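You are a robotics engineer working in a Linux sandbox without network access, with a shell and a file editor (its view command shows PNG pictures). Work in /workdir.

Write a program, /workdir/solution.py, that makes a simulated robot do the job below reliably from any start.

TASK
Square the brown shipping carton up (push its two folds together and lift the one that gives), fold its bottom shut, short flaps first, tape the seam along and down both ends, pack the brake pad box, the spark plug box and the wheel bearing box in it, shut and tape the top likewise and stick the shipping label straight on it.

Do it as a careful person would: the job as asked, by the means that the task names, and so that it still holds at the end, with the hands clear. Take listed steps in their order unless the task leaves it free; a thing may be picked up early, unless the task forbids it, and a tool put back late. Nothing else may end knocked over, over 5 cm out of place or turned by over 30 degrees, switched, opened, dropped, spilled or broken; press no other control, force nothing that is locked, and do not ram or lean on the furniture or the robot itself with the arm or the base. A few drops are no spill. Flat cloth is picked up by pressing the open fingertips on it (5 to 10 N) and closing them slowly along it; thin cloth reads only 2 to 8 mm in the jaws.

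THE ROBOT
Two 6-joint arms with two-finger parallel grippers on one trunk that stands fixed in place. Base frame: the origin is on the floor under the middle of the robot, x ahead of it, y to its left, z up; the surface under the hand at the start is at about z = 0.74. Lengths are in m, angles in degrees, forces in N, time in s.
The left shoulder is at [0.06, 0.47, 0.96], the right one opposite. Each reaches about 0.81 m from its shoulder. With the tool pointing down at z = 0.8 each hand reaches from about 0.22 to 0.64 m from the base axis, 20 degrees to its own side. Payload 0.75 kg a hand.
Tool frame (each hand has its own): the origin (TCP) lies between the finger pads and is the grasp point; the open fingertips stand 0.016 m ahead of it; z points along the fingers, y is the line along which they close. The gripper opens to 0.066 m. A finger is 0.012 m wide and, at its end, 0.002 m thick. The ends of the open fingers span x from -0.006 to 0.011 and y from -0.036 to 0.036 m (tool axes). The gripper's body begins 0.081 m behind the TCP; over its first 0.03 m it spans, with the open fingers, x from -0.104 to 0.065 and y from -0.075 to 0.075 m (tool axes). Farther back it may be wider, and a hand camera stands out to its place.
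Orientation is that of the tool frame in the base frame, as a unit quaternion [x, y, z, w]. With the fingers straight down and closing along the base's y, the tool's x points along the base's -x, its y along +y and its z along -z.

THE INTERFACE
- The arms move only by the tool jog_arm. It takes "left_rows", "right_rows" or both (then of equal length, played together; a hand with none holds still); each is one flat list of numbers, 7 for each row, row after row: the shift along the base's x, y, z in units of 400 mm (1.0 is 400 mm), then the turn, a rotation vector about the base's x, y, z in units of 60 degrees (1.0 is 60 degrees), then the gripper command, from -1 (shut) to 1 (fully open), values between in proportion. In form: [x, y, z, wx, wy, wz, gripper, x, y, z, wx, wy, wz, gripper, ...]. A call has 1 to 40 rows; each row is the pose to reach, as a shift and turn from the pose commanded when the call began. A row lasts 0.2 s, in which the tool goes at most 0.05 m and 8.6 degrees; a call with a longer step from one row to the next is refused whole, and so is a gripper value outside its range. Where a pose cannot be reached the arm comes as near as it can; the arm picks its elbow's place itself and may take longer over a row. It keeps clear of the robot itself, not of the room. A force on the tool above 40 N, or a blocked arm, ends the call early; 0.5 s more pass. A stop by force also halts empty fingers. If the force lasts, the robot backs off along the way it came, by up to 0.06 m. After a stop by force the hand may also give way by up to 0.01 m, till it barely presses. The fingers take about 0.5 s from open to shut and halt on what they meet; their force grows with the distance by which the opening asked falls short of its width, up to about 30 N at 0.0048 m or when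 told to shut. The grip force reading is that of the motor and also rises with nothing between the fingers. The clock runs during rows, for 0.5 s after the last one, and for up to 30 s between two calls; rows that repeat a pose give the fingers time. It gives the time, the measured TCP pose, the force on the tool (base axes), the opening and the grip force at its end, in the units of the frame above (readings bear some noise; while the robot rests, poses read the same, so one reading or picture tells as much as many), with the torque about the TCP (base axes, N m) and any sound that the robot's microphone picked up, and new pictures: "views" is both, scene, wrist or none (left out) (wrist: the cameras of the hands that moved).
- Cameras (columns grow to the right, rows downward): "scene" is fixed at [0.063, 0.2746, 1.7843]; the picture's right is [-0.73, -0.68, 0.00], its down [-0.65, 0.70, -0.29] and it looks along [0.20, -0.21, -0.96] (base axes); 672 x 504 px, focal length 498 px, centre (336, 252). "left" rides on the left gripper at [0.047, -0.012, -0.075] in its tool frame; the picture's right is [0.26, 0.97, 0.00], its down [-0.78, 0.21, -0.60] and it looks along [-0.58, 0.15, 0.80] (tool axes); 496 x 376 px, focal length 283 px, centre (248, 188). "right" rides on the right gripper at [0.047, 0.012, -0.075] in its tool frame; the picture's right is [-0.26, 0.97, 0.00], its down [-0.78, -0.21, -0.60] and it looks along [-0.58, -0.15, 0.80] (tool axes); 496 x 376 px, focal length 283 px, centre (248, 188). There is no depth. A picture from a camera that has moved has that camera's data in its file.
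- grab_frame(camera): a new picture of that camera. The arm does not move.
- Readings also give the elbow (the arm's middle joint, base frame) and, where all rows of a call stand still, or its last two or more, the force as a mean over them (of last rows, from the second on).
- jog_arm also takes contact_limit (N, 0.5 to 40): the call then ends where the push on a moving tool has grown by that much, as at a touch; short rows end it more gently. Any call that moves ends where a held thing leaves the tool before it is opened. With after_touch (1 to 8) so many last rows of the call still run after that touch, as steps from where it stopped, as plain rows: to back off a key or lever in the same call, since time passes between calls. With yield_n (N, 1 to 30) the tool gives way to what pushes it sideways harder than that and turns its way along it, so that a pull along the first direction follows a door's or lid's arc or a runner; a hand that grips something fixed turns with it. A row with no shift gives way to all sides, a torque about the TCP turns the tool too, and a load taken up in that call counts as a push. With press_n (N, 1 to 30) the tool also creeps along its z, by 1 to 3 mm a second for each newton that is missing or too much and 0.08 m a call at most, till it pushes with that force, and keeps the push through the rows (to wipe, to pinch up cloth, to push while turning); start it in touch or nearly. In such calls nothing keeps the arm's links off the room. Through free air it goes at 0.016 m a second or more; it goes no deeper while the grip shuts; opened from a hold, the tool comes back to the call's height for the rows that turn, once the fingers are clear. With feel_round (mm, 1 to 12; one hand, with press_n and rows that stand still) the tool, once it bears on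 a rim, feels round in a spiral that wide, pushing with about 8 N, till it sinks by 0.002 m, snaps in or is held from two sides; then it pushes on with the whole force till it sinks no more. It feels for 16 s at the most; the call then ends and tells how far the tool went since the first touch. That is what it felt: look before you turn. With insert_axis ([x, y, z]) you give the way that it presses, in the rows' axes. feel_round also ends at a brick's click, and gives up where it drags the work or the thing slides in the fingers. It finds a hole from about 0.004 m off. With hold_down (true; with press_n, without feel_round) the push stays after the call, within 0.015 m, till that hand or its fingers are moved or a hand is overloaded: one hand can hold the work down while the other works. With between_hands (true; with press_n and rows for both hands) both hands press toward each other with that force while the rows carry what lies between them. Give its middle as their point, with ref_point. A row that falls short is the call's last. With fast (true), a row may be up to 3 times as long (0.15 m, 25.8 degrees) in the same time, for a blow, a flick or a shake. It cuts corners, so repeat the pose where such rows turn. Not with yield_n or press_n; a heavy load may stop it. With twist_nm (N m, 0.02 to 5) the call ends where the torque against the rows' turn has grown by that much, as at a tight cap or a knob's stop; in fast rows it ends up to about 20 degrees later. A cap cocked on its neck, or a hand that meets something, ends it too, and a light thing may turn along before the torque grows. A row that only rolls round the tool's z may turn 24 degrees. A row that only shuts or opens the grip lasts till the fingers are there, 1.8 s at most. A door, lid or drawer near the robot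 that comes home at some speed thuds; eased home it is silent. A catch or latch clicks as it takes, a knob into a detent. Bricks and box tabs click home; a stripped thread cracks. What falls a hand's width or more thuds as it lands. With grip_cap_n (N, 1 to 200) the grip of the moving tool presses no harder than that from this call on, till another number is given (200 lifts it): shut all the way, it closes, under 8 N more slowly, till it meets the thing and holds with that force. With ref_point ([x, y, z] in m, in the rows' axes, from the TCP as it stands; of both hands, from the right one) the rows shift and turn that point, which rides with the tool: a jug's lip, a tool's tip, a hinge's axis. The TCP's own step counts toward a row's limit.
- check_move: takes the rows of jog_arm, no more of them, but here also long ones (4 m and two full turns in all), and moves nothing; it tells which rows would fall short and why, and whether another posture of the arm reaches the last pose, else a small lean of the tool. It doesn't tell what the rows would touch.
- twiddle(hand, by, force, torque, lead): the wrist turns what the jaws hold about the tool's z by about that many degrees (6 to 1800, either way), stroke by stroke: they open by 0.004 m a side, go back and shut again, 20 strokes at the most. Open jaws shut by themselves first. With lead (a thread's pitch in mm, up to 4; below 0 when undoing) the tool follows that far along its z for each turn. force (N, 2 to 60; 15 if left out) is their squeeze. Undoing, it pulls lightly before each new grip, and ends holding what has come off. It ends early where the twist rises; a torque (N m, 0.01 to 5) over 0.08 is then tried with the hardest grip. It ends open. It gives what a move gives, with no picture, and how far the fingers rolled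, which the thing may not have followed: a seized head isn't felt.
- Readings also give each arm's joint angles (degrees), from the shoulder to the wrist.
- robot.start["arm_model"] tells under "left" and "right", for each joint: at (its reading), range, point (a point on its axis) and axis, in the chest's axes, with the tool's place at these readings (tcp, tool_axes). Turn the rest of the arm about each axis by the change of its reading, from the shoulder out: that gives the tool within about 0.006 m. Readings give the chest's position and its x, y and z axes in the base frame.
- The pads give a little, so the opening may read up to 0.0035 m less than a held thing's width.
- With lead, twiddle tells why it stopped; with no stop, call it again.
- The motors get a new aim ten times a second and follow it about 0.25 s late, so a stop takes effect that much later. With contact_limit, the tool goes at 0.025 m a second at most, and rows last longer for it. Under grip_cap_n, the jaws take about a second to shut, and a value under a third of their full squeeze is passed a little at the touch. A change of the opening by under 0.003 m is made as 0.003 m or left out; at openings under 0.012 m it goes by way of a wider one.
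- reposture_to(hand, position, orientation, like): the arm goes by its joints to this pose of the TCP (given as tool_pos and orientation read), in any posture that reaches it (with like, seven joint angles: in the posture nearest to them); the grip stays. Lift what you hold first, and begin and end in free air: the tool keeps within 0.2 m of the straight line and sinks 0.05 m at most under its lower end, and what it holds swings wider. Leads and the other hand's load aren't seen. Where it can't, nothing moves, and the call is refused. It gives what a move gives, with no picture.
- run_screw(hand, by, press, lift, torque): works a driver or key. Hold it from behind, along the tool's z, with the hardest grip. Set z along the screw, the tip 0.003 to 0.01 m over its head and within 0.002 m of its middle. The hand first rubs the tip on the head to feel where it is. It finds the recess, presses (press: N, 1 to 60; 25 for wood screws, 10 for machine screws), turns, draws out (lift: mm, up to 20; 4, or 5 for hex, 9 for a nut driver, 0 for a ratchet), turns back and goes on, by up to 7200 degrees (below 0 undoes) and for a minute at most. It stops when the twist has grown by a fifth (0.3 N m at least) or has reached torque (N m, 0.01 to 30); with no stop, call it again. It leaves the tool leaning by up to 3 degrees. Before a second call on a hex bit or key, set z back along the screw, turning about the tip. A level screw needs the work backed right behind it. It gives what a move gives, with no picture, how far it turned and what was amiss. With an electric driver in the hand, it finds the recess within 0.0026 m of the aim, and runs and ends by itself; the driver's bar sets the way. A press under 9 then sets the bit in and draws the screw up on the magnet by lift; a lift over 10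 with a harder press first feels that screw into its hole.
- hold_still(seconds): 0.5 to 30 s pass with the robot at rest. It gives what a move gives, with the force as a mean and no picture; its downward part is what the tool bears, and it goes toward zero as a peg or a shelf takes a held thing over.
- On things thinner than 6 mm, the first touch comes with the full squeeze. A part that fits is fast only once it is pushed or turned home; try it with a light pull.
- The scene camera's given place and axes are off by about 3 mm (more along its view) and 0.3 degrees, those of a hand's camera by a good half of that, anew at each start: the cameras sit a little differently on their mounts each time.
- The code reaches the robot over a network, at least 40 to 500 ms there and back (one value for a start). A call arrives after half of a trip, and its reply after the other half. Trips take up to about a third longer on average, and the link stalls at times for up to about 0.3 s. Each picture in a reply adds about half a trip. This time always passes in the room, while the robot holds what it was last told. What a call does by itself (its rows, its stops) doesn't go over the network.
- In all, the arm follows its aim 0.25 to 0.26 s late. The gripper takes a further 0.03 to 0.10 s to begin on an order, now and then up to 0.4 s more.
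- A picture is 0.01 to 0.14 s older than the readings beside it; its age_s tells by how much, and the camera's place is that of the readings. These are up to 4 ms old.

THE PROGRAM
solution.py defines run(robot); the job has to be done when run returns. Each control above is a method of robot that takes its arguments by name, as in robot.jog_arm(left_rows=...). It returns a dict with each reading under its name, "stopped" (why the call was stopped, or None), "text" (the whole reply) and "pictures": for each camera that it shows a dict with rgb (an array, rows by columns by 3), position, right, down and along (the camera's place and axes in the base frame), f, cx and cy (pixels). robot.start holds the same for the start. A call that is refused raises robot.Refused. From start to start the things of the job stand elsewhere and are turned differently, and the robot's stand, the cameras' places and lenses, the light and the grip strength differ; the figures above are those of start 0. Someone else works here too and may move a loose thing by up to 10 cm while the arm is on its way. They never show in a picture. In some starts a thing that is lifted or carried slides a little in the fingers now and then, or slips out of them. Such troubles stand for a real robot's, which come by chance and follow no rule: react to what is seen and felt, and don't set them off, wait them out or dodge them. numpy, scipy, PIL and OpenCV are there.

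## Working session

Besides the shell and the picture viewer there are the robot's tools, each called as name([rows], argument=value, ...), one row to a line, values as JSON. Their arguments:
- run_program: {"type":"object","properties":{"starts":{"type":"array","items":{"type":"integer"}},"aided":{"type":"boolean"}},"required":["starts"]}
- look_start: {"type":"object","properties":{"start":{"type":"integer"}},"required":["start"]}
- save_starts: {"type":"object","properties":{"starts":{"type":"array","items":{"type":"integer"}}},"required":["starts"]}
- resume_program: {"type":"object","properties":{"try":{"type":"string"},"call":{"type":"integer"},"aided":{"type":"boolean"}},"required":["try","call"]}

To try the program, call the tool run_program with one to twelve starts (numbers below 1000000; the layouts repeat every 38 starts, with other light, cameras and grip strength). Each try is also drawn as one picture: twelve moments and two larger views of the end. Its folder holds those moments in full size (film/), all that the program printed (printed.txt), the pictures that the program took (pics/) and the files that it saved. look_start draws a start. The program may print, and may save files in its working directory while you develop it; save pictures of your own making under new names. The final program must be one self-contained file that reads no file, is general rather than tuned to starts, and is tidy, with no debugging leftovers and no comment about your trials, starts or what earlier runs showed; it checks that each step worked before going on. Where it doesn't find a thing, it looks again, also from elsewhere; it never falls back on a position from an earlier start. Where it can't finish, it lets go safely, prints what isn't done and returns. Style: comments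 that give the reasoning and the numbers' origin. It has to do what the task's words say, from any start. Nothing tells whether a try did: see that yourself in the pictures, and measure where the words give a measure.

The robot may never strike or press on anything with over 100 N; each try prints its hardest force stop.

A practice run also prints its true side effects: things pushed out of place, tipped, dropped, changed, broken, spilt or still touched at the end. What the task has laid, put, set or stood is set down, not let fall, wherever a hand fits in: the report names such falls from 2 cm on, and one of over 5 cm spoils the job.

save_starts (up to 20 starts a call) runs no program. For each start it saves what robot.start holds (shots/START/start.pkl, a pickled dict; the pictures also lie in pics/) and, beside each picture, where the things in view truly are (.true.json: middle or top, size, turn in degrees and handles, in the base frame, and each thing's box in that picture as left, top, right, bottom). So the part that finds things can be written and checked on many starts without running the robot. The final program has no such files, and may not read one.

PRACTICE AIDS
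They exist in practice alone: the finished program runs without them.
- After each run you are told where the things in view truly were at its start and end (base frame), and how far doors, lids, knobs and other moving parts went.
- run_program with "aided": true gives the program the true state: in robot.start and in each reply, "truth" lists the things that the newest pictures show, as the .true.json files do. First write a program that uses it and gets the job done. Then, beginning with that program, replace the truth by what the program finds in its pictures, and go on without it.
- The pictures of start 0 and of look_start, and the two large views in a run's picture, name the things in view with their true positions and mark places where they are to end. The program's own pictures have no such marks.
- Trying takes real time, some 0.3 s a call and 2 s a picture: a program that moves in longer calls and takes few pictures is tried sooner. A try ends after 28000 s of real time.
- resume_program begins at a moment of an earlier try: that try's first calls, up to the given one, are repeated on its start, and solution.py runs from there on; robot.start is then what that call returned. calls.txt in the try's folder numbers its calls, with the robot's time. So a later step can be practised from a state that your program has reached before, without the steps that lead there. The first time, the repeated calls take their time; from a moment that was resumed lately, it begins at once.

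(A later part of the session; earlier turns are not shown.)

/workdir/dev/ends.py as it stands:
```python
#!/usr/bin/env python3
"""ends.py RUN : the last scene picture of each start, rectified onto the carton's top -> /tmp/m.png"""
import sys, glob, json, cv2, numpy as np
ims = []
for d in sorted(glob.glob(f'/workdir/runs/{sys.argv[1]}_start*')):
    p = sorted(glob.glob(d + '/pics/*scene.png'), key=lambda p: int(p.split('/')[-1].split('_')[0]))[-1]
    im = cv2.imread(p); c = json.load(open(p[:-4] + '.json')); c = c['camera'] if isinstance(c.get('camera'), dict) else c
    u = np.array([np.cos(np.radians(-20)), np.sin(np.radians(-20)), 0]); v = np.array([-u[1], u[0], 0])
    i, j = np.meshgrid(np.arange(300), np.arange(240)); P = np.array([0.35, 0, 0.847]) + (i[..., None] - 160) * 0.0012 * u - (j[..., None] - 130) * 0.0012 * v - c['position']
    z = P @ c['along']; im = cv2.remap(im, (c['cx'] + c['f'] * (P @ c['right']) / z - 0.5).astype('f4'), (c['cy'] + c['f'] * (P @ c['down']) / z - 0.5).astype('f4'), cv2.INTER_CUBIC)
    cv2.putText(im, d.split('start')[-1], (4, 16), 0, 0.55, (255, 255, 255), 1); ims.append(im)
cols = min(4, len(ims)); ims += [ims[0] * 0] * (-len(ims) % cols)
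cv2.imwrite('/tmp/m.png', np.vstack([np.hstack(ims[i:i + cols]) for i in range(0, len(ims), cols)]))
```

run_program(starts=[1054,1055,1056,1057,1058,1059,1060,1061,1062,1063,1064,1065])

```text
start 1054: the program ran to its end; ended at 1370 s after 548 calls; force stops 0; side effects: none; picture: runs/120_start1054/film.png
truly, at the start (base frame, m): brown shipping carton middle [0.46, 0.05, 0.742], turned -101.0 degrees; brake pad box middle [0.38, 0.39, 0.755], turned 51.0 degrees; brown shipping carton inside top [0.416, 0.059, 0.828], turned -101.0 degrees; spark plug box middle [0.311, 0.248, 0.752], turned 145.0 degrees; wheel bearing box middle [0.259, -0.297, 0.752], turned -91.0 degrees; shipping label middle [0.536, 0.366, 0.815], turned -59.0 degrees; brown shipping carton back bottom flap middle [0.334, -0.098, 0.752], turned to 0.0 degrees (shut 90.0, open 0.0); brown shipping carton front bottom flap middle [0.368, 0.069, 0.742], turned to 0.0 degrees (shut 90.0, open 0.0); brown shipping carton left bottom flap middle [0.378, 0.103, 0.749], turned to 0.0 degrees (shut 90.0, open 0.0); brown shipping carton back wall middle [0.426, -0.116, 0.752], turned to 178.0 degrees (shut 90.0, open 0.0); brown shipping carton left wall middle [0.466, 0.085, 0.749], turned to 2.0 degrees (shut 90.0, open 0.0); label feeder middle [0.558, 0.38, 0.777], turned -59.0 degrees; brown shipping carton back top flap middle [0.518, -0.134, 0.752], turned to 0.0 degrees (shut 90.0, open 0.0); brown shipping carton front top flap middle [0.552, 0.032, 0.742], turned to 0.0 degrees (shut 90.0, open 0.0); brown shipping carton left top flap middle [0.555, 0.067, 0.749], turned to 0.0 degrees (shut 90.0, open 0.0); red tape gun middle [0.463, -0.338, 0.769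], turned 0.0 degrees
truly, at the end (base frame, m): brown shipping carton middle [0.332, -0.094, 0.792], turned 161.0 degrees; shipping label middle [0.363, 0.028, 0.845], turned -110.0 degrees
truly, parts that move: brown shipping carton back bottom flap turns from 90 (shut) to 0 (open) degrees: 0 at the start, -3.2 to 90.4 on the way, 90.1 at the end; brown shipping carton front bottom flap turns from 90 (shut) to 0 (open) degrees: 0 at the start, -4.8 to 90.4 on the way, 90 at the end; brown shipping carton left bottom flap turns from 90 (shut) to 0 (open) degrees: 0 at the start, 0 to 153.1 on the way, 89.7 at the end; brown shipping carton back wall turns from 90 (shut) to 0 (open) degrees: 178 at the start, 45 to 178 on the way, 92.3 at the end; brown shipping carton left wall turns from 90 (shut) to 0 (open) degrees: 2 at the start, 2 to 135 on the way, 87.7 at the end; brown shipping carton back top flap turns from 90 (shut) to 0 (open) degrees: 0 at the start, -1.9 to 90.3 on the way, 90.3 at the end; brown shipping carton front top flap turns from 90 (shut) to 0 (open) degrees: 0 at the start, -3.7 to 90.4 on the way, 90.3 at the end; brown shipping carton left top flap turns from 90 (shut) to 0 (open) degrees: 0 at the start, 0 to 153.4 on the way, 93.5 at the end
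All done.

start 1055: the program ran to its end; ended at 1496 s after 581 calls; force stops 0; side effects: none; picture: runs/120_start1055/film.png
truly, at the start (base frame, m): brown shipping carton middle [0.467, 0.087, 0.742], turned -94.0 degrees; brake pad box middle [0.437, 0.303, 0.755], turned 132.0 degrees; brown shipping carton inside top [0.423, 0.09, 0.828], turned -94.0 degrees; spark plug box middle [0.394, 0.446, 0.752], turned -49.0 degrees; wheel bearing box middle [0.307, -0.273, 0.752], turned -85.0 degrees; shipping label middle [0.592, 0.348, 0.815], turned -84.0 degrees; brown shipping carton back bottom flap middle [0.36, -0.075, 0.752], turned to 0.0 degrees (shut 90.0, open 0.0); brown shipping carton left bottom flap middle [0.38, 0.129, 0.749], turned to 0.0 degrees (shut 90.0, open 0.0); brown shipping carton front bottom flap middle [0.373, 0.094, 0.742], turned to 0.0 degrees (shut 90.0, open 0.0); brown shipping carton back wall middle [0.454, -0.083, 0.752], turned to 178.0 degrees (shut 90.0, open 0.0); brown shipping carton left wall middle [0.47, 0.122, 0.749], turned to 2.0 degrees (shut 90.0, open 0.0); label feeder middle [0.618, 0.351, 0.777], turned -84.0 degrees; brown shipping carton left top flap middle [0.559, 0.115, 0.749], turned to 0.0 degrees (shut 90.0, open 0.0); brown shipping carton back top flap middle [0.547, -0.09, 0.752], turned to 0.0 degrees (shut 90.0, open 0.0); brown shipping carton front top flap middle [0.561, 0.079, 0.742], turned to 0.0 degrees (shut 90.0, open 0.0)
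truly, at the end (base frame, m): brown shipping carton middle [0.334, -0.081, 0.792], turned 163.0 degrees; shipping label middle [0.366, 0.04, 0.845], turned -107.0 degrees
truly, parts that move: brown shipping carton back bottom flap turns from 90 (shut) to 0 (open) degrees: 0 at the start, -1.5 to 90.4 on the way, 90.1 at the end; brown shipping carton left bottom flap turns from 90 (shut) to 0 (open) degrees: 0 at the start, 0 to 154.7 on the way, 89.7 at the end; brown shipping carton front bottom flap turns from 90 (shut) to 0 (open) degrees: 0 at the start, -2.9 to 90.4 on the way, 90 at the end; brown shipping carton back wall turns from 90 (shut) to 0 (open) degrees: 178 at the start, 45 to 178 on the way, 92.2 at the end; brown shipping carton left wall turns from 90 (shut) to 0 (open) degrees: 2 at the start, 2 to 135 on the way, 87.8 at the end; brown shipping carton left top flap turns from 90 (shut) to 0 (open) degrees: 0 at the start, 0 to 153.5 on the way, 93.7 at the end; brown shipping carton back top flap turns from 90 (shut) to 0 (open) degrees: 0 at the start, -1.2 to 90.4 on the way, 90.3 at the end; brown shipping carton front top flap turns from 90 (shut) to 0 (open) degrees: 0 at the start, -2.6 to 90.4 on the way, 90.3 at the end
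Trying to pack the brake pad box: it is not where it was seen.
All done.

start 1056: the program ran to its end; ended at 1333 s after 572 calls; force stops 0; side effects: none; picture: runs/120_start1056/film.png
truly, at the start (base frame, m): brown shipping carton middle [0.462, 0.037, 0.742], turned -102.0 degrees; brake pad box middle [0.472, 0.331, 0.755], turned 81.0 degrees; brown shipping carton inside top [0.418, 0.046, 0.828], turned -102.0 degrees; spark plug box middle [0.361, 0.251, 0.752], turned -162.0 degrees; wheel bearing box middle [0.308, -0.284, 0.752], turned -65.0 degrees; shipping label middle [0.59, 0.329, 0.815], turned -69.0 degrees; brown shipping carton back bottom flap middle [0.335, -0.11, 0.752], turned to 0.0 degrees (shut 90.0, open 0.0); brown shipping carton back wall middle [0.427, -0.129, 0.752], turned to 178.0 degrees (shut 90.0, open 0.0); brown shipping carton front bottom flap middle [0.37, 0.056, 0.742], turned to 0.0 degrees (shut 90.0, open 0.0); brown shipping carton left bottom flap middle [0.381, 0.09, 0.749], turned to 0.0 degrees (shut 90.0, open 0.0); label feeder middle [0.614, 0.339, 0.777], turned -69.0 degrees; brown shipping carton left wall middle [0.469, 0.072, 0.749], turned to 2.0 degrees (shut 90.0, open 0.0); brown shipping carton back top flap middle [0.519, -0.148, 0.752], turned to 0.0 degrees (shut 90.0, open 0.0); brown shipping carton front top flap middle [0.554, 0.018, 0.742], turned to 0.0 degrees (shut 90.0, open 0.0); brown shipping carton left top flap middle [0.557, 0.053, 0.749], turned to 0.0 degrees (shut 90.0, open 0.0); red tape gun middle [0.479, -0.34, 0.769], turned 13.0 degrees
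truly, at the end (base frame, m): brown shipping carton middle [0.342, -0.084, 0.792], turned 161.0 degrees; shipping label middle [0.378, 0.039, 0.845], turned -110.0 degrees
truly, parts that move: brown shipping carton back bottom flap turns from 90 (shut) to 0 (open) degrees: 0 at the start, -1.7 to 90.3 on the way, 90 at the end; brown shipping carton back wall turns from 90 (shut) to 0 (open) degrees: 178 at the start, 45 to 178 on the way, 92.3 at the end; brown shipping carton front bottom flap turns from 90 (shut) to 0 (open) degrees: 0 at the start, -2.7 to 90.4 on the way, 90 at the end; brown shipping carton left bottom flap turns from 90 (shut) to 0 (open) degrees: 0 at the start, 0 to 154.2 on the way, 89.7 at the end; brown shipping carton left wall turns from 90 (shut) to 0 (open) degrees: 2 at the start, 2 to 135 on the way, 87.7 at the end; brown shipping carton back top flap turns from 90 (shut) to 0 (open) degrees: 0 at the start, -1.2 to 90.4 on the way, 90.3 at the end; brown shipping carton front top flap turns from 90 (shut) to 0 (open) degrees: 0 at the start, -1.9 to 90.4 on the way, 90.3 at the end; brown shipping carton left top flap turns from 90 (shut) to 0 (open) degrees: 0 at the start, 0 to 153.9 on the way, 93.9 at the end
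Trying to pack the brake pad box: stopped in row 6 (left hand): the held thing left the tool; the commanded pose is now the measured one.
All done.

start 1057: the program ran to its end; ended at 1613 s after 692 calls; force stops 3, the hardest at 45 N; side effects: none; picture: runs/120_start1057/film.png
truly, at the start (base frame, m): brown shipping carton middle [0.449, 0.052, 0.742], turned -109.0 degrees; brake pad box middle [0.396, 0.29, 0.755], turned 151.0 degrees; brown shipping carton inside top [0.406, 0.067, 0.828], turned -109.0 degrees; spark plug box middle [0.37, 0.416, 0.752], turned 0.0 degrees; wheel bearing box middle [0.32, -0.315, 0.752], turned -79.0 degrees; shipping label middle [0.551, 0.316, 0.815], turned -73.0 degrees; label feeder middle [0.576, 0.323, 0.777], turned -73.0 degrees; brown shipping carton back bottom flap middle [0.304, -0.077, 0.752], turned to 0.0 degrees (shut 90.0, open 0.0); brown shipping carton back wall middle [0.392, -0.108, 0.752], turned to 178.0 degrees (shut 90.0, open 0.0); brown shipping carton front bottom flap middle [0.36, 0.083, 0.742], turned to 0.0 degrees (shut 90.0, open 0.0); brown shipping carton left bottom flap middle [0.375, 0.115, 0.749], turned to 0.0 degrees (shut 90.0, open 0.0); brown shipping carton left wall middle [0.46, 0.085, 0.749], turned to 2.0 degrees (shut 90.0, open 0.0); brown shipping carton back top flap middle [0.481, -0.139, 0.752], turned to 0.0 degrees (shut 90.0, open 0.0); brown shipping carton left top flap middle [0.545, 0.056, 0.749], turned to 0.0 degrees (shut 90.0, open 0.0); brown shipping carton front top flap middle [0.537, 0.021, 0.742], turned to 0.0 degrees (shut 90.0, open 0.0)
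truly, at the end (base frame, m): brown shipping carton middle [0.331, -0.097, 0.792], turned 160.0 degrees; shipping label middle [0.368, 0.028, 0.845], turned -111.0 degrees
truly, parts that move: brown shipping carton back bottom flap turns from 90 (shut) to 0 (open) degrees: 0 at the start, -4.1 to 90.4 on the way, 90 at the end; brown shipping carton back wall turns from 90 (shut) to 0 (open) degrees: 178 at the start, 45 to 178 on the way, 92.2 at the end; brown shipping carton front bottom flap turns from 90 (shut) to 0 (open) degrees: 0 at the start, -5.3 to 90.4 on the way, 90.1 at the end; brown shipping carton left bottom flap turns from 90 (shut) to 0 (open) degrees: 0 at the start, 0 to 154.3 on the way, 89.7 at the end; brown shipping carton left wall turns from 90 (shut) to 0 (open) degrees: 2 at the start, 2 to 135 on the way, 87.8 at the end; brown shipping carton back top flap turns from 90 (shut) to 0 (open) degrees: 0 at the start, -1.1 to 90.4 on the way, 90.3 at the end; brown shipping carton left top flap turns from 90 (shut) to 0 (open) degrees: 0 at the start, 0 to 152.5 on the way, 93 at the end; brown shipping carton front top flap turns from 90 (shut) to 0 (open) degrees: 0 at the start, -2.5 to 90.4 on the way, 90.3 at the end
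Trying to fold the bottom's short flaps: a hand does not get to its place.
Trying to let go: stopped in row 2 (right hand): the force on the tool passed its limit at 41 N (the readings are from after the stop); the commanded pose is now the measured one.
Trying to put the gun down: stopped in row 2 (right hand): the force on the tool passed its limit at 40 N (the readings are from after the stop); the commanded pose is now the measured one.
Trying to put the gun down: stopped in row 2 (right hand): the force on the tool passed its limit at 45 N (the readings are from after the stop); the commanded pose is now the measured one.
Trying to pack the wheel bearing box: it is not where it was seen.
All done.

start 1058: the program ran to its end; ended at 1308 s after 572 calls; force stops 0; side effects: none; picture: runs/120_start1058/film.png
truly, at the start (base frame, m): brown shipping carton middle [0.406, 0.033, 0.742], turned -91.0 degrees; brake pad box middle [0.293, 0.298, 0.755], turned -118.0 degrees; brown shipping carton inside top [0.362, 0.034, 0.828], turned -91.0 degrees; spark plug box middle [0.304, 0.417, 0.752], turned -157.0 degrees; wheel bearing box middle [0.324, -0.294, 0.752], turned -112.0 degrees; shipping label middle [0.524, 0.319, 0.815], turned -89.0 degrees; label feeder middle [0.55, 0.319, 0.777], turned -89.0 degrees; brown shipping carton back bottom flap middle [0.309, -0.135, 0.752], turned to 0.0 degrees (shut 90.0, open 0.0); brown shipping carton front bottom flap middle [0.312, 0.035, 0.742], turned to 0.0 degrees (shut 90.0, open 0.0); brown shipping carton left bottom flap middle [0.317, 0.07, 0.749], turned to 0.0 degrees (shut 90.0, open 0.0); brown shipping carton left wall middle [0.407, 0.068, 0.749], turned to 2.0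 degrees (shut 90.0, open 0.0); brown shipping carton back wall middle [0.403, -0.137, 0.752], turned to 178.0 degrees (shut 90.0, open 0.0); brown shipping carton left top flap middle [0.497, 0.066, 0.749], turned to 0.0 degrees (shut 90.0, open 0.0); brown shipping carton back top flap middle [0.497, -0.139, 0.752], turned to 0.0 degrees (shut 90.0, open 0.0); brown shipping carton front top flap middle [0.5, 0.031, 0.742], turned to 0.0 degrees (shut 90.0, open 0.0)
truly, at the end (base frame, m): brown shipping carton middle [0.335, -0.087, 0.792], turned 162.0 degrees; shipping label middle [0.368, 0.035, 0.845], turned -108.0 degrees; red tape gun middle [0.419, -0.357, 0.769], turned -1.0 degrees
truly, parts that move: brown shipping carton back bottom flap turns from 90 (shut) to 0 (open) degrees: 0 at the start, -3.4 to 90.3 on the way, 90.2 at the end; brown shipping carton front bottom flap turns from 90 (shut) to 0 (open) degrees: 0 at the start, -4.3 to 90.4 on the way, 90 at the end; brown shipping carton left bottom flap turns from 90 (shut) to 0 (open) degrees: 0 at the start, 0 to 154.6 on the way, 89.7 at the end; brown shipping carton left wall turns from 90 (shut) to 0 (open) degrees: 2 at the start, 2 to 135 on the way, 87.8 at the end; brown shipping carton back wall turns from 90 (shut) to 0 (open) degrees: 178 at the start, 45 to 178 on the way, 92.2 at the end; brown shipping carton left top flap turns from 90 (shut) to 0 (open) degrees: 0 at the start, 0 to 153.6 on the way, 93.7 at the end; brown shipping carton back top flap turns from 90 (shut) to 0 (open) degrees: 0 at the start, -0.8 to 90.4 on the way, 90.3 at the end; brown shipping carton front top flap turns from 90 (shut) to 0 (open) degrees: 0 at the start, -2.2 to 90.4 on the way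, 90.3 at the end
All done.

start 1059: the program ran to its end; ended at 1328 s after 582 calls; force stops 0; side effects: none; picture: runs/120_start1059/film.png
truly, at the start (base frame, m): brown shipping carton middle [0.458, 0.205, 0.742], turned -90.0 degrees; brake pad box middle [0.416, 0.474, 0.755], turned -166.0 degrees; brown shipping carton inside top [0.413, 0.205, 0.828], turned -90.0 degrees; spark plug box middle [0.385, 0.379, 0.752], turned -132.0 degrees; wheel bearing box middle [0.323, -0.19, 0.752], turned -84.0 degrees; shipping label middle [0.543, 0.455, 0.815], turned -90.0 degrees; brown shipping carton back bottom flap middle [0.364, 0.035, 0.752], turned to 0.0 degrees (shut 90.0, open 0.0); brown shipping carton back wall middle [0.458, 0.035, 0.752], turned to 178.0 degrees (shut 90.0, open 0.0); brown shipping carton front bottom flap middle [0.364, 0.205, 0.742], turned to 0.0 degrees (shut 90.0, open 0.0); brown shipping carton left bottom flap middle [0.368, 0.24, 0.749], turned to 0.0 degrees (shut 90.0, open 0.0); brown shipping carton back top flap middle [0.552, 0.035, 0.752], turned to 0.0 degrees (shut 90.0, open 0.0); brown shipping carton left wall middle [0.458, 0.24, 0.749], turned to 2.0 degrees (shut 90.0, open 0.0); red tape gun middle [0.482, -0.231, 0.769], turned 10.0 degrees; brown shipping carton front top flap middle [0.552, 0.205, 0.742], turned to 0.0 degrees (shut 90.0, open 0.0); brown shipping carton left top flap middle [0.548, 0.24, 0.749], turned to 0.0 degrees (shut 90.0, open 0.0); label feeder middle [0.569, 0.455, 0.777], turned -90.0 degrees
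truly, at the end (base frame, m): brown shipping carton middle [0.331, -0.094, 0.792], turned 160.0 degrees; shipping label middle [0.368, 0.028, 0.845], turned -110.0 degrees
truly, parts that move: brown shipping carton back bottom flap turns from 90 (shut) to 0 (open) degrees: 0 at the start, -4 to 90.4 on the way, 90 at the end; brown shipping carton back wall turns from 90 (shut) to 0 (open) degrees: 178 at the start, 45 to 178 on the way, 92.3 at the end; brown shipping carton front bottom flap turns from 90 (shut) to 0 (open) degrees: 0 at the start, -5.4 to 90.4 on the way, 90 at the end; brown shipping carton left bottom flap turns from 90 (shut) to 0 (open) degrees: 0 at the start, 0 to 154.1 on the way, 89.7 at the end; brown shipping carton back top flap turns from 90 (shut) to 0 (open) degrees: 0 at the start, -1.4 to 90.4 on the way, 90.3 at the end; brown shipping carton left wall turns from 90 (shut) to 0 (open) degrees: 2 at the start, 2 to 135 on the way, 87.7 at the end; brown shipping carton front top flap turns from 90 (shut) to 0 (open) degrees: 0 at the start, -1.2 to 90.4 on the way, 90.3 at the end; brown shipping carton left top flap turns from 90 (shut) to 0 (open) degrees: 0 at the start, 0 to 154.7 on the way, 94.4 at the end
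All done.

start 1060: the program ran to its end; ended at 1480 s after 531 calls; force stops 0; side effects: none; picture: runs/120_start1060/film.png
truly, at the start (base frame, m): brown shipping carton middle [0.405, 0.035, 0.742], turned -94.0 degrees; brake pad box middle [0.45, 0.443, 0.755], turned -104.0 degrees; brown shipping carton inside top [0.361, 0.038, 0.828], turned -94.0 degrees; spark plug box middle [0.488, 0.251, 0.752], turned -26.0 degrees; wheel bearing box middle [0.303, -0.366, 0.752], turned -96.0 degrees; shipping label middle [0.615, 0.293, 0.815], turned -102.0 degrees; brown shipping carton back bottom flap middle [0.3, -0.128, 0.752], turned to 0.0 degrees (shut 90.0, open 0.0); brown shipping carton front bottom flap middle [0.312, 0.041, 0.742], turned to 0.0 degrees (shut 90.0, open 0.0); brown shipping carton left bottom flap middle [0.318, 0.076, 0.749], turned to 0.0 degrees (shut 90.0, open 0.0); brown shipping carton back wall middle [0.394, -0.135, 0.752], turned to 178.0 degrees (shut 90.0, open 0.0); brown shipping carton left wall middle [0.408, 0.07, 0.749], turned to 2.0 degrees (shut 90.0, open 0.0); brown shipping carton left top flap middle [0.498, 0.064, 0.749], turned to 0.0 degrees (shut 90.0, open 0.0); brown shipping carton back top flap middle [0.488, -0.141, 0.752], turned to 0.0 degrees (shut 90.0, open 0.0); brown shipping carton front top flap middle [0.499, 0.028, 0.742], turned to 0.0 degrees (shut 90.0, open 0.0); label feeder middle [0.641, 0.288, 0.777], turned -102.0 degrees
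truly, at the end (base frame, m): brown shipping carton middle [0.329, -0.092, 0.792], turned 161.0 degrees; shipping label middle [0.369, 0.031, 0.845], turned -112.0 degrees
truly, parts that move: brown shipping carton back bottom flap turns from 90 (shut) to 0 (open) degrees: 0 at the start, -4.1 to 90.4 on the way, 90 at the end; brown shipping carton front bottom flap turns from 90 (shut) to 0 (open) degrees: 0 at the start, -7.2 to 90.4 on the way, 90 at the end; brown shipping carton left bottom flap turns from 90 (shut) to 0 (open) degrees: 0 at the start, 0 to 153.5 on the way, 89.7 at the end; brown shipping carton back wall turns from 90 (shut) to 0 (open) degrees: 178 at the start, 45 to 178 on the way, 92.3 at the end; brown shipping carton left wall turns from 90 (shut) to 0 (open) degrees: 2 at the start, 2 to 135 on the way, 87.7 at the end; brown shipping carton left top flap turns from 90 (shut) to 0 (open) degrees: 0 at the start, 0 to 154.1 on the way, 94 at the end; brown shipping carton back top flap turns from 90 (shut) to 0 (open) degrees: 0 at the start, -0.5 to 90.4 on the way, 90.3 at the end; brown shipping carton front top flap turns from 90 (shut) to 0 (open) degrees: 0 at the start, -2 to 90.4 on the way, 90.3 at the end
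All done.

start 1061: the program ran to its end; ended at 1417 s after 575 calls; force stops 0; side effects: none; picture: runs/120_start1061/film.png
truly, at the start (base frame, m): brown shipping carton middle [0.369, 0.044, 0.742], turned -90.0 degrees; brake pad box middle [0.393, 0.245, 0.755], turned -7.0 degrees; brown shipping carton inside top [0.325, 0.044, 0.828], turned -90.0 degrees; spark plug box middle [0.374, 0.333, 0.752], turned 21.0 degrees; wheel bearing box middle [0.319, -0.288, 0.752], turned -70.0 degrees; shipping label middle [0.629, 0.292, 0.815], turned -60.0 degrees; brown shipping carton back wall middle [0.368, -0.126, 0.752], turned to 178.0 degrees (shut 90.0, open 0.0); brown shipping carton back bottom flap middle [0.274, -0.125, 0.752], turned to 0.0 degrees (shut 90.0, open 0.0); brown shipping carton back top flap middle [0.462, -0.127, 0.752], turned to 0.0 degrees (shut 90.0, open 0.0); brown shipping carton front bottom flap middle [0.276, 0.044, 0.742], turned to 0.0 degrees (shut 90.0, open 0.0); brown shipping carton left wall middle [0.37, 0.079, 0.749], turned to 2.0 degrees (shut 90.0, open 0.0); brown shipping carton left bottom flap middle [0.28, 0.08, 0.749], turned to 0.0 degrees (shut 90.0, open 0.0); brown shipping carton front top flap middle [0.463, 0.043, 0.742], turned to 0.0 degrees (shut 90.0, open 0.0); brown shipping carton left top flap middle [0.46, 0.078, 0.749], turned to 0.0 degrees (shut 90.0, open 0.0); red tape gun middle [0.485, -0.379, 0.769], turned 21.0 degrees; label feeder middle [0.652, 0.305, 0.777], turned -60.0 degrees
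truly, at the end (base frame, m): brown shipping carton middle [0.33, -0.086, 0.792], turned 162.0 degrees; shipping label middle [0.367, 0.036, 0.845], turned -108.0 degrees
truly, parts that move: brown shipping carton back wall turns from 90 (shut) to 0 (open) degrees: 178 at the start, 45 to 178 on the way, 92.2 at the end; brown shipping carton back bottom flap turns from 90 (shut) to 0 (open) degrees: 0 at the start, -2.2 to 90.4 on the way, 90 at the end; brown shipping carton back top flap turns from 90 (shut) to 0 (open) degrees: 0 at the start, -0.9 to 90.4 on the way, 90.3 at the end; brown shipping carton front bottom flap turns from 90 (shut) to 0 (open) degrees: 0 at the start, -4.3 to 90.4 on the way, 90 at the end; brown shipping carton left wall turns from 90 (shut) to 0 (open) degrees: 2 at the start, 2 to 135 on the way, 87.8 at the end; brown shipping carton left bottom flap turns from 90 (shut) to 0 (open) degrees: 0 at the start, 0 to 154.5 on the way, 89.7 at the end; brown shipping carton front top flap turns from 90 (shut) to 0 (open) degrees: 0 at the start, -1.4 to 90.4 on the way, 90.3 at the end; brown shipping carton left top flap turns from 90 (shut) to 0 (open) degrees: 0 at the start, 0 to 154.1 on the way, 94 at the end
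All done.

start 1062: the program ran to its end; ended at 1416 s after 583 calls; force stops 0; side effects: none; picture: runs/120_start1062/film.png
truly, at the start (base frame, m): brake pad box middle [0.342, 0.279, 0.755], turned 4.0 degrees; brown shipping carton inside top [0.367, 0.094, 0.828], turned -85.0 degrees; spark plug box middle [0.343, 0.403, 0.752], turned 172.0 degrees; wheel bearing box middle [0.271, -0.302, 0.752], turned -81.0 degrees; shipping label middle [0.53, 0.365, 0.815], turned -66.0 degrees; label feeder middle [0.554, 0.375, 0.777], turned -66.0 degrees; brown shipping carton back bottom flap middle [0.334, -0.08, 0.752], turned to 0.0 degrees (shut 90.0, open 0.0); brown shipping carton front bottom flap middle [0.318, 0.089, 0.742], turned to 0.0 degrees (shut 90.0, open 0.0); brown shipping carton back wall middle [0.428, -0.071, 0.752], turned to 178.0 degrees (shut 90.0, open 0.0); brown shipping carton left bottom flap middle [0.319, 0.124, 0.749], turned to 0.0 degrees (shut 90.0, open 0.0); brown shipping carton left top flap middle [0.498, 0.142, 0.749], turned to 0.0 degrees (shut 90.0, open 0.0); brown shipping carton left wall middle [0.408, 0.133, 0.749], turned to 2.0 degrees (shut 90.0, open 0.0); brown shipping carton front top flap middle [0.505, 0.107, 0.742], turned to 0.0 degrees (shut 90.0, open 0.0); brown shipping carton back top flap middle [0.521, -0.062, 0.752], turned to 0.0 degrees (shut 90.0, open 0.0); red tape gun middle [0.462, -0.284, 0.769], turned 12.0 degrees; leaflet middle [0.77, 0.098, 0.873], turned -91.0 degrees
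truly, at the end (base frame, m): shipping label middle [0.372, 0.04, 0.845], turned -108.0 degrees
truly, parts that move: brown shipping carton back bottom flap turns from 90 (shut) to 0 (open) degrees: 0 at the start, -3.5 to 90.3 on the way, 90.1 at the end; brown shipping carton front bottom flap turns from 90 (shut) to 0 (open) degrees: 0 at the start, -5.6 to 90.4 on the way, 90 at the end; brown shipping carton back wall turns from 90 (shut) to 0 (open) degrees: 178 at the start, 45 to 178 on the way, 92.2 at the end; brown shipping carton left bottom flap turns from 90 (shut) to 0 (open) degrees: 0 at the start, 0 to 154.3 on the way, 89.7 at the end; brown shipping carton left top flap turns from 90 (shut) to 0 (open) degrees: 0 at the start, 0 to 154 on the way, 94 at the end; brown shipping carton left wall turns from 90 (shut) to 0 (open) degrees: 2 at the start, 2 to 135 on the way, 87.8 at the end; brown shipping carton front top flap turns from 90 (shut) to 0 (open) degrees: 0 at the start, -1.1 to 90.4 on the way, 90.3 at the end; brown shipping carton back top flap turns from 90 (shut) to 0 (open) degrees: 0 at the start, -0.9 to 90.4 on the way, 90.3 at the end
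All done.

start 1063: the program ran to its end; ended at 1408 s after 554 calls; force stops 0; side effects: none; picture: runs/120_start1063/film.png
truly, at the start (base frame, m): brown shipping carton middle [0.458, 0.155, 0.742], turned -90.0 degrees; brake pad box middle [0.441, 0.342, 0.755], turned 59.0 degrees; brown shipping carton inside top [0.413, 0.155, 0.828], turned -90.0 degrees; spark plug box middle [0.397, 0.471, 0.752], turned -15.0 degrees; wheel bearing box middle [0.323, -0.24, 0.752], turned -84.0 degrees; shipping label middle [0.543, 0.405, 0.815], turned -90.0 degrees; brown shipping carton back bottom flap middle [0.364, -0.015, 0.752], turned to 0.0 degrees (shut 90.0, open 0.0); label feeder middle [0.569, 0.405, 0.777], turned -90.0 degrees; brown shipping carton back wall middle [0.458, -0.015, 0.752], turned to 178.0 degrees (shut 90.0, open 0.0); brown shipping carton front bottom flap middle [0.364, 0.155, 0.742], turned to 0.0 degrees (shut 90.0, open 0.0); brown shipping carton left bottom flap middle [0.368, 0.19, 0.749], turned to 0.0 degrees (shut 90.0, open 0.0); brown shipping carton left wall middle [0.458, 0.19, 0.749], turned to 2.0 degrees (shut 90.0, open 0.0); brown shipping carton back top flap middle [0.552, -0.015, 0.752], turned to 0.0 degrees (shut 90.0, open 0.0); brown shipping carton front top flap middle [0.552, 0.155, 0.742], turned to 0.0 degrees (shut 90.0, open 0.0); brown shipping carton left top flap middle [0.548, 0.19, 0.749], turned to 0.0 degrees (shut 90.0, open 0.0); red tape gun middle [0.482, -0.281, 0.769], turned 10.0 degrees
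truly, at the end (base frame, m): brown shipping carton middle [0.331, -0.091, 0.792], turned 163.0 degrees; shipping label middle [0.367, 0.033, 0.845], turned -107.0 degrees
truly, parts that move: brown shipping carton back bottom flap turns from 90 (shut) to 0 (open) degrees: 0 at the start, -1.5 to 90.4 on the way, 90 at the end; brown shipping carton back wall turns from 90 (shut) to 0 (open) degrees: 178 at the start, 45 to 178 on the way, 92.3 at the end; brown shipping carton front bottom flap turns from 90 (shut) to 0 (open) degrees: 0 at the start, -2.5 to 90.4 on the way, 90 at the end; brown shipping carton left bottom flap turns from 90 (shut) to 0 (open) degrees: 0 at the start, 0 to 155.1 on the way, 89.7 at the end; brown shipping carton left wall turns from 90 (shut) to 0 (open) degrees: 2 at the start, 2 to 135 on the way, 87.7 at the end; brown shipping carton back top flap turns from 90 (shut) to 0 (open) degrees: 0 at the start, -0.3 to 90.4 on the way, 90.3 at the end; brown shipping carton front top flap turns from 90 (shut) to 0 (open) degrees: 0 at the start, -4 to 90.4 on the way, 90.3 at the end; brown shipping carton left top flap turns from 90 (shut) to 0 (open) degrees: 0 at the start, 0 to 153.9 on the way, 93.9 at the end
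All done.

start 1064: the program ran to its end; ended at 1283 s after 558 calls; force stops 0; side effects: none; picture: runs/120_start1064/film.png
truly, at the start (base frame, m): brake pad box middle [0.339, 0.373, 0.755], turned 102.0 degrees; brown shipping carton inside top [0.262, 0.083, 0.828], turned -59.0 degrees; spark plug box middle [0.229, 0.303, 0.752], turned -72.0 degrees; wheel bearing box middle [0.249, -0.267, 0.752], turned -99.0 degrees; shipping label middle [0.52, 0.364, 0.815], turned -82.0 degrees; brown shipping carton back bottom flap middle [0.307, -0.088, 0.752], turned to 0.0 degrees (shut 90.0, open 0.0); label feeder middle [0.546, 0.367, 0.777], turned -82.0 degrees; brown shipping carton back wall middle [0.388, -0.04, 0.752], turned to 178.0 degrees (shut 90.0, open 0.0); brown shipping carton front bottom flap middle [0.22, 0.058, 0.742], turned to 0.0 degrees (shut 90.0, open 0.0); brown shipping carton left bottom flap middle [0.206, 0.09, 0.749], turned to 0.0 degrees (shut 90.0, open 0.0); brown shipping carton left wall middle [0.283, 0.136, 0.749], turned to 2.0 degrees (shut 90.0, open 0.0); brown shipping carton back top flap middle [0.468, 0.008, 0.752], turned to 0.0 degrees (shut 90.0, open 0.0); brown shipping carton front top flap middle [0.381, 0.154, 0.742], turned to 0.0 degrees (shut 90.0, open 0.0); brown shipping carton left top flap middle [0.36, 0.182, 0.749], turned to 0.0 degrees (shut 90.0, open 0.0); red tape gun middle [0.389, -0.254, 0.769], turned 22.0 degrees
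truly, at the end (base frame, m): brown shipping carton middle [0.328, -0.094, 0.792], turned 159.0 degrees; shipping label middle [0.371, 0.026, 0.845], turned -112.0 degrees
truly, parts that move: brown shipping carton back bottom flap turns from 90 (shut) to 0 (open) degrees: 0 at the start, -2.2 to 90.4 on the way, 90.1 at the end; brown shipping carton back wall turns from 90 (shut) to 0 (open) degrees: 178 at the start, 45 to 178 on the way, 92.2 at the end; brown shipping carton front bottom flap turns from 90 (shut) to 0 (open) degrees: 0 at the start, -4 to 90.4 on the way, 90 at the end; brown shipping carton left bottom flap turns from 90 (shut) to 0 (open) degrees: 0 at the start, 0 to 153.7 on the way, 89.7 at the end; brown shipping carton left wall turns from 90 (shut) to 0 (open) degrees: 2 at the start, 2 to 135 on the way, 87.8 at the end; brown shipping carton back top flap turns from 90 (shut) to 0 (open) degrees: 0 at the start, -0.8 to 90.4 on the way, 90.3 at the end; brown shipping carton front top flap turns from 90 (shut) to 0 (open) degrees: 0 at the start, -4.8 to 90.4 on the way, 90.2 at the end; brown shipping carton left top flap turns from 90 (shut) to 0 (open) degrees: 0 at the start, -1.9 to 154.1 on the way, 94 at the end
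All done.

start 1065: the program ran to its end; ended at 1478 s after 576 calls; force stops 0; side effects: none; picture: runs/120_start1065/film.png
truly, at the start (base frame, m): brown shipping carton middle [0.358, 0.055, 0.742], turned -90.0 degrees; brake pad box middle [0.321, 0.306, 0.755], turned 114.0 degrees; brown shipping carton inside top [0.313, 0.055, 0.828], turned -90.0 degrees; spark plug box middle [0.223, 0.28, 0.752], turned -94.0 degrees; wheel bearing box middle [0.223, -0.34, 0.752], turned -84.0 degrees; shipping label middle [0.443, 0.305, 0.815], turned -90.0 degrees; brown shipping carton back wall middle [0.358, -0.115, 0.752], turned to 178.0 degrees (shut 90.0, open 0.0); label feeder middle [0.469, 0.305, 0.777], turned -90.0 degrees; brown shipping carton back bottom flap middle [0.264, -0.115, 0.752], turned to 0.0 degrees (shut 90.0, open 0.0); brown shipping carton back top flap middle [0.452, -0.115, 0.752], turned to 0.0 degrees (shut 90.0, open 0.0); brown shipping carton left wall middle [0.358, 0.09, 0.749], turned to 2.0 degrees (shut 90.0, open 0.0); brown shipping carton front bottom flap middle [0.264, 0.055, 0.742], turned to 0.0 degrees (shut 90.0, open 0.0); brown shipping carton front top flap middle [0.452, 0.055, 0.742], turned to 0.0 degrees (shut 90.0, open 0.0); brown shipping carton left bottom flap middle [0.268, 0.09, 0.749], turned to 0.0 degrees (shut 90.0, open 0.0); brown shipping carton left top flap middle [0.448, 0.09, 0.749], turned to 0.0 degrees (shut 90.0, open 0.0); red tape gun middle [0.382, -0.381, 0.769], turned 10.0 degrees
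truly, at the end (base frame, m): shipping label middle [0.367, 0.035, 0.845], turned -107.0 degrees; red tape gun middle [0.412, -0.384, 0.769], turned 8.0 degrees
truly, parts that move: brown shipping carton back wall turns from 90 (shut) to 0 (open) degrees: 178 at the start, 45 to 178 on the way, 92.2 at the end; brown shipping carton back bottom flap turns from 90 (shut) to 0 (open) degrees: 0 at the start, -3.3 to 90.5 on the way, 90 at the end; brown shipping carton back top flap turns from 90 (shut) to 0 (open) degrees: 0 at the start, -0.9 to 90.4 on the way, 90.3 at the end; brown shipping carton left wall turns from 90 (shut) to 0 (open) degrees: 2 at the start, 2 to 135 on the way, 87.8 at the end; brown shipping carton front bottom flap turns from 90 (shut) to 0 (open) degrees: 0 at the start, -5.8 to 90.4 on the way, 90 at the end; brown shipping carton front top flap turns from 90 (shut) to 0 (open) degrees: 0 at the start, -0.9 to 90.4 on the way, 90.3 at the end; brown shipping carton left bottom flap turns from 90 (shut) to 0 (open) degrees: 0 at the start, 0 to 153.9 on the way, 89.7 at the end; brown shipping carton left top flap turns from 90 (shut) to 0 (open) degrees: 0 at the start, 0 to 153.9 on the way, 93.9 at the end
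All done.
```

```bash
cd /workdir && cmp solution.py keep/final_120.py && echo same && python dev/tapes.py 120 && cp /tmp/m.png /tmp/tapes120.png && python dev/ends.py 120 && cp /tmp/m.png /tmp/ends120.png; ls
```

```text
same
__pycache__
dev
keep
pics
runs
shots
solution.py
src
start0
```

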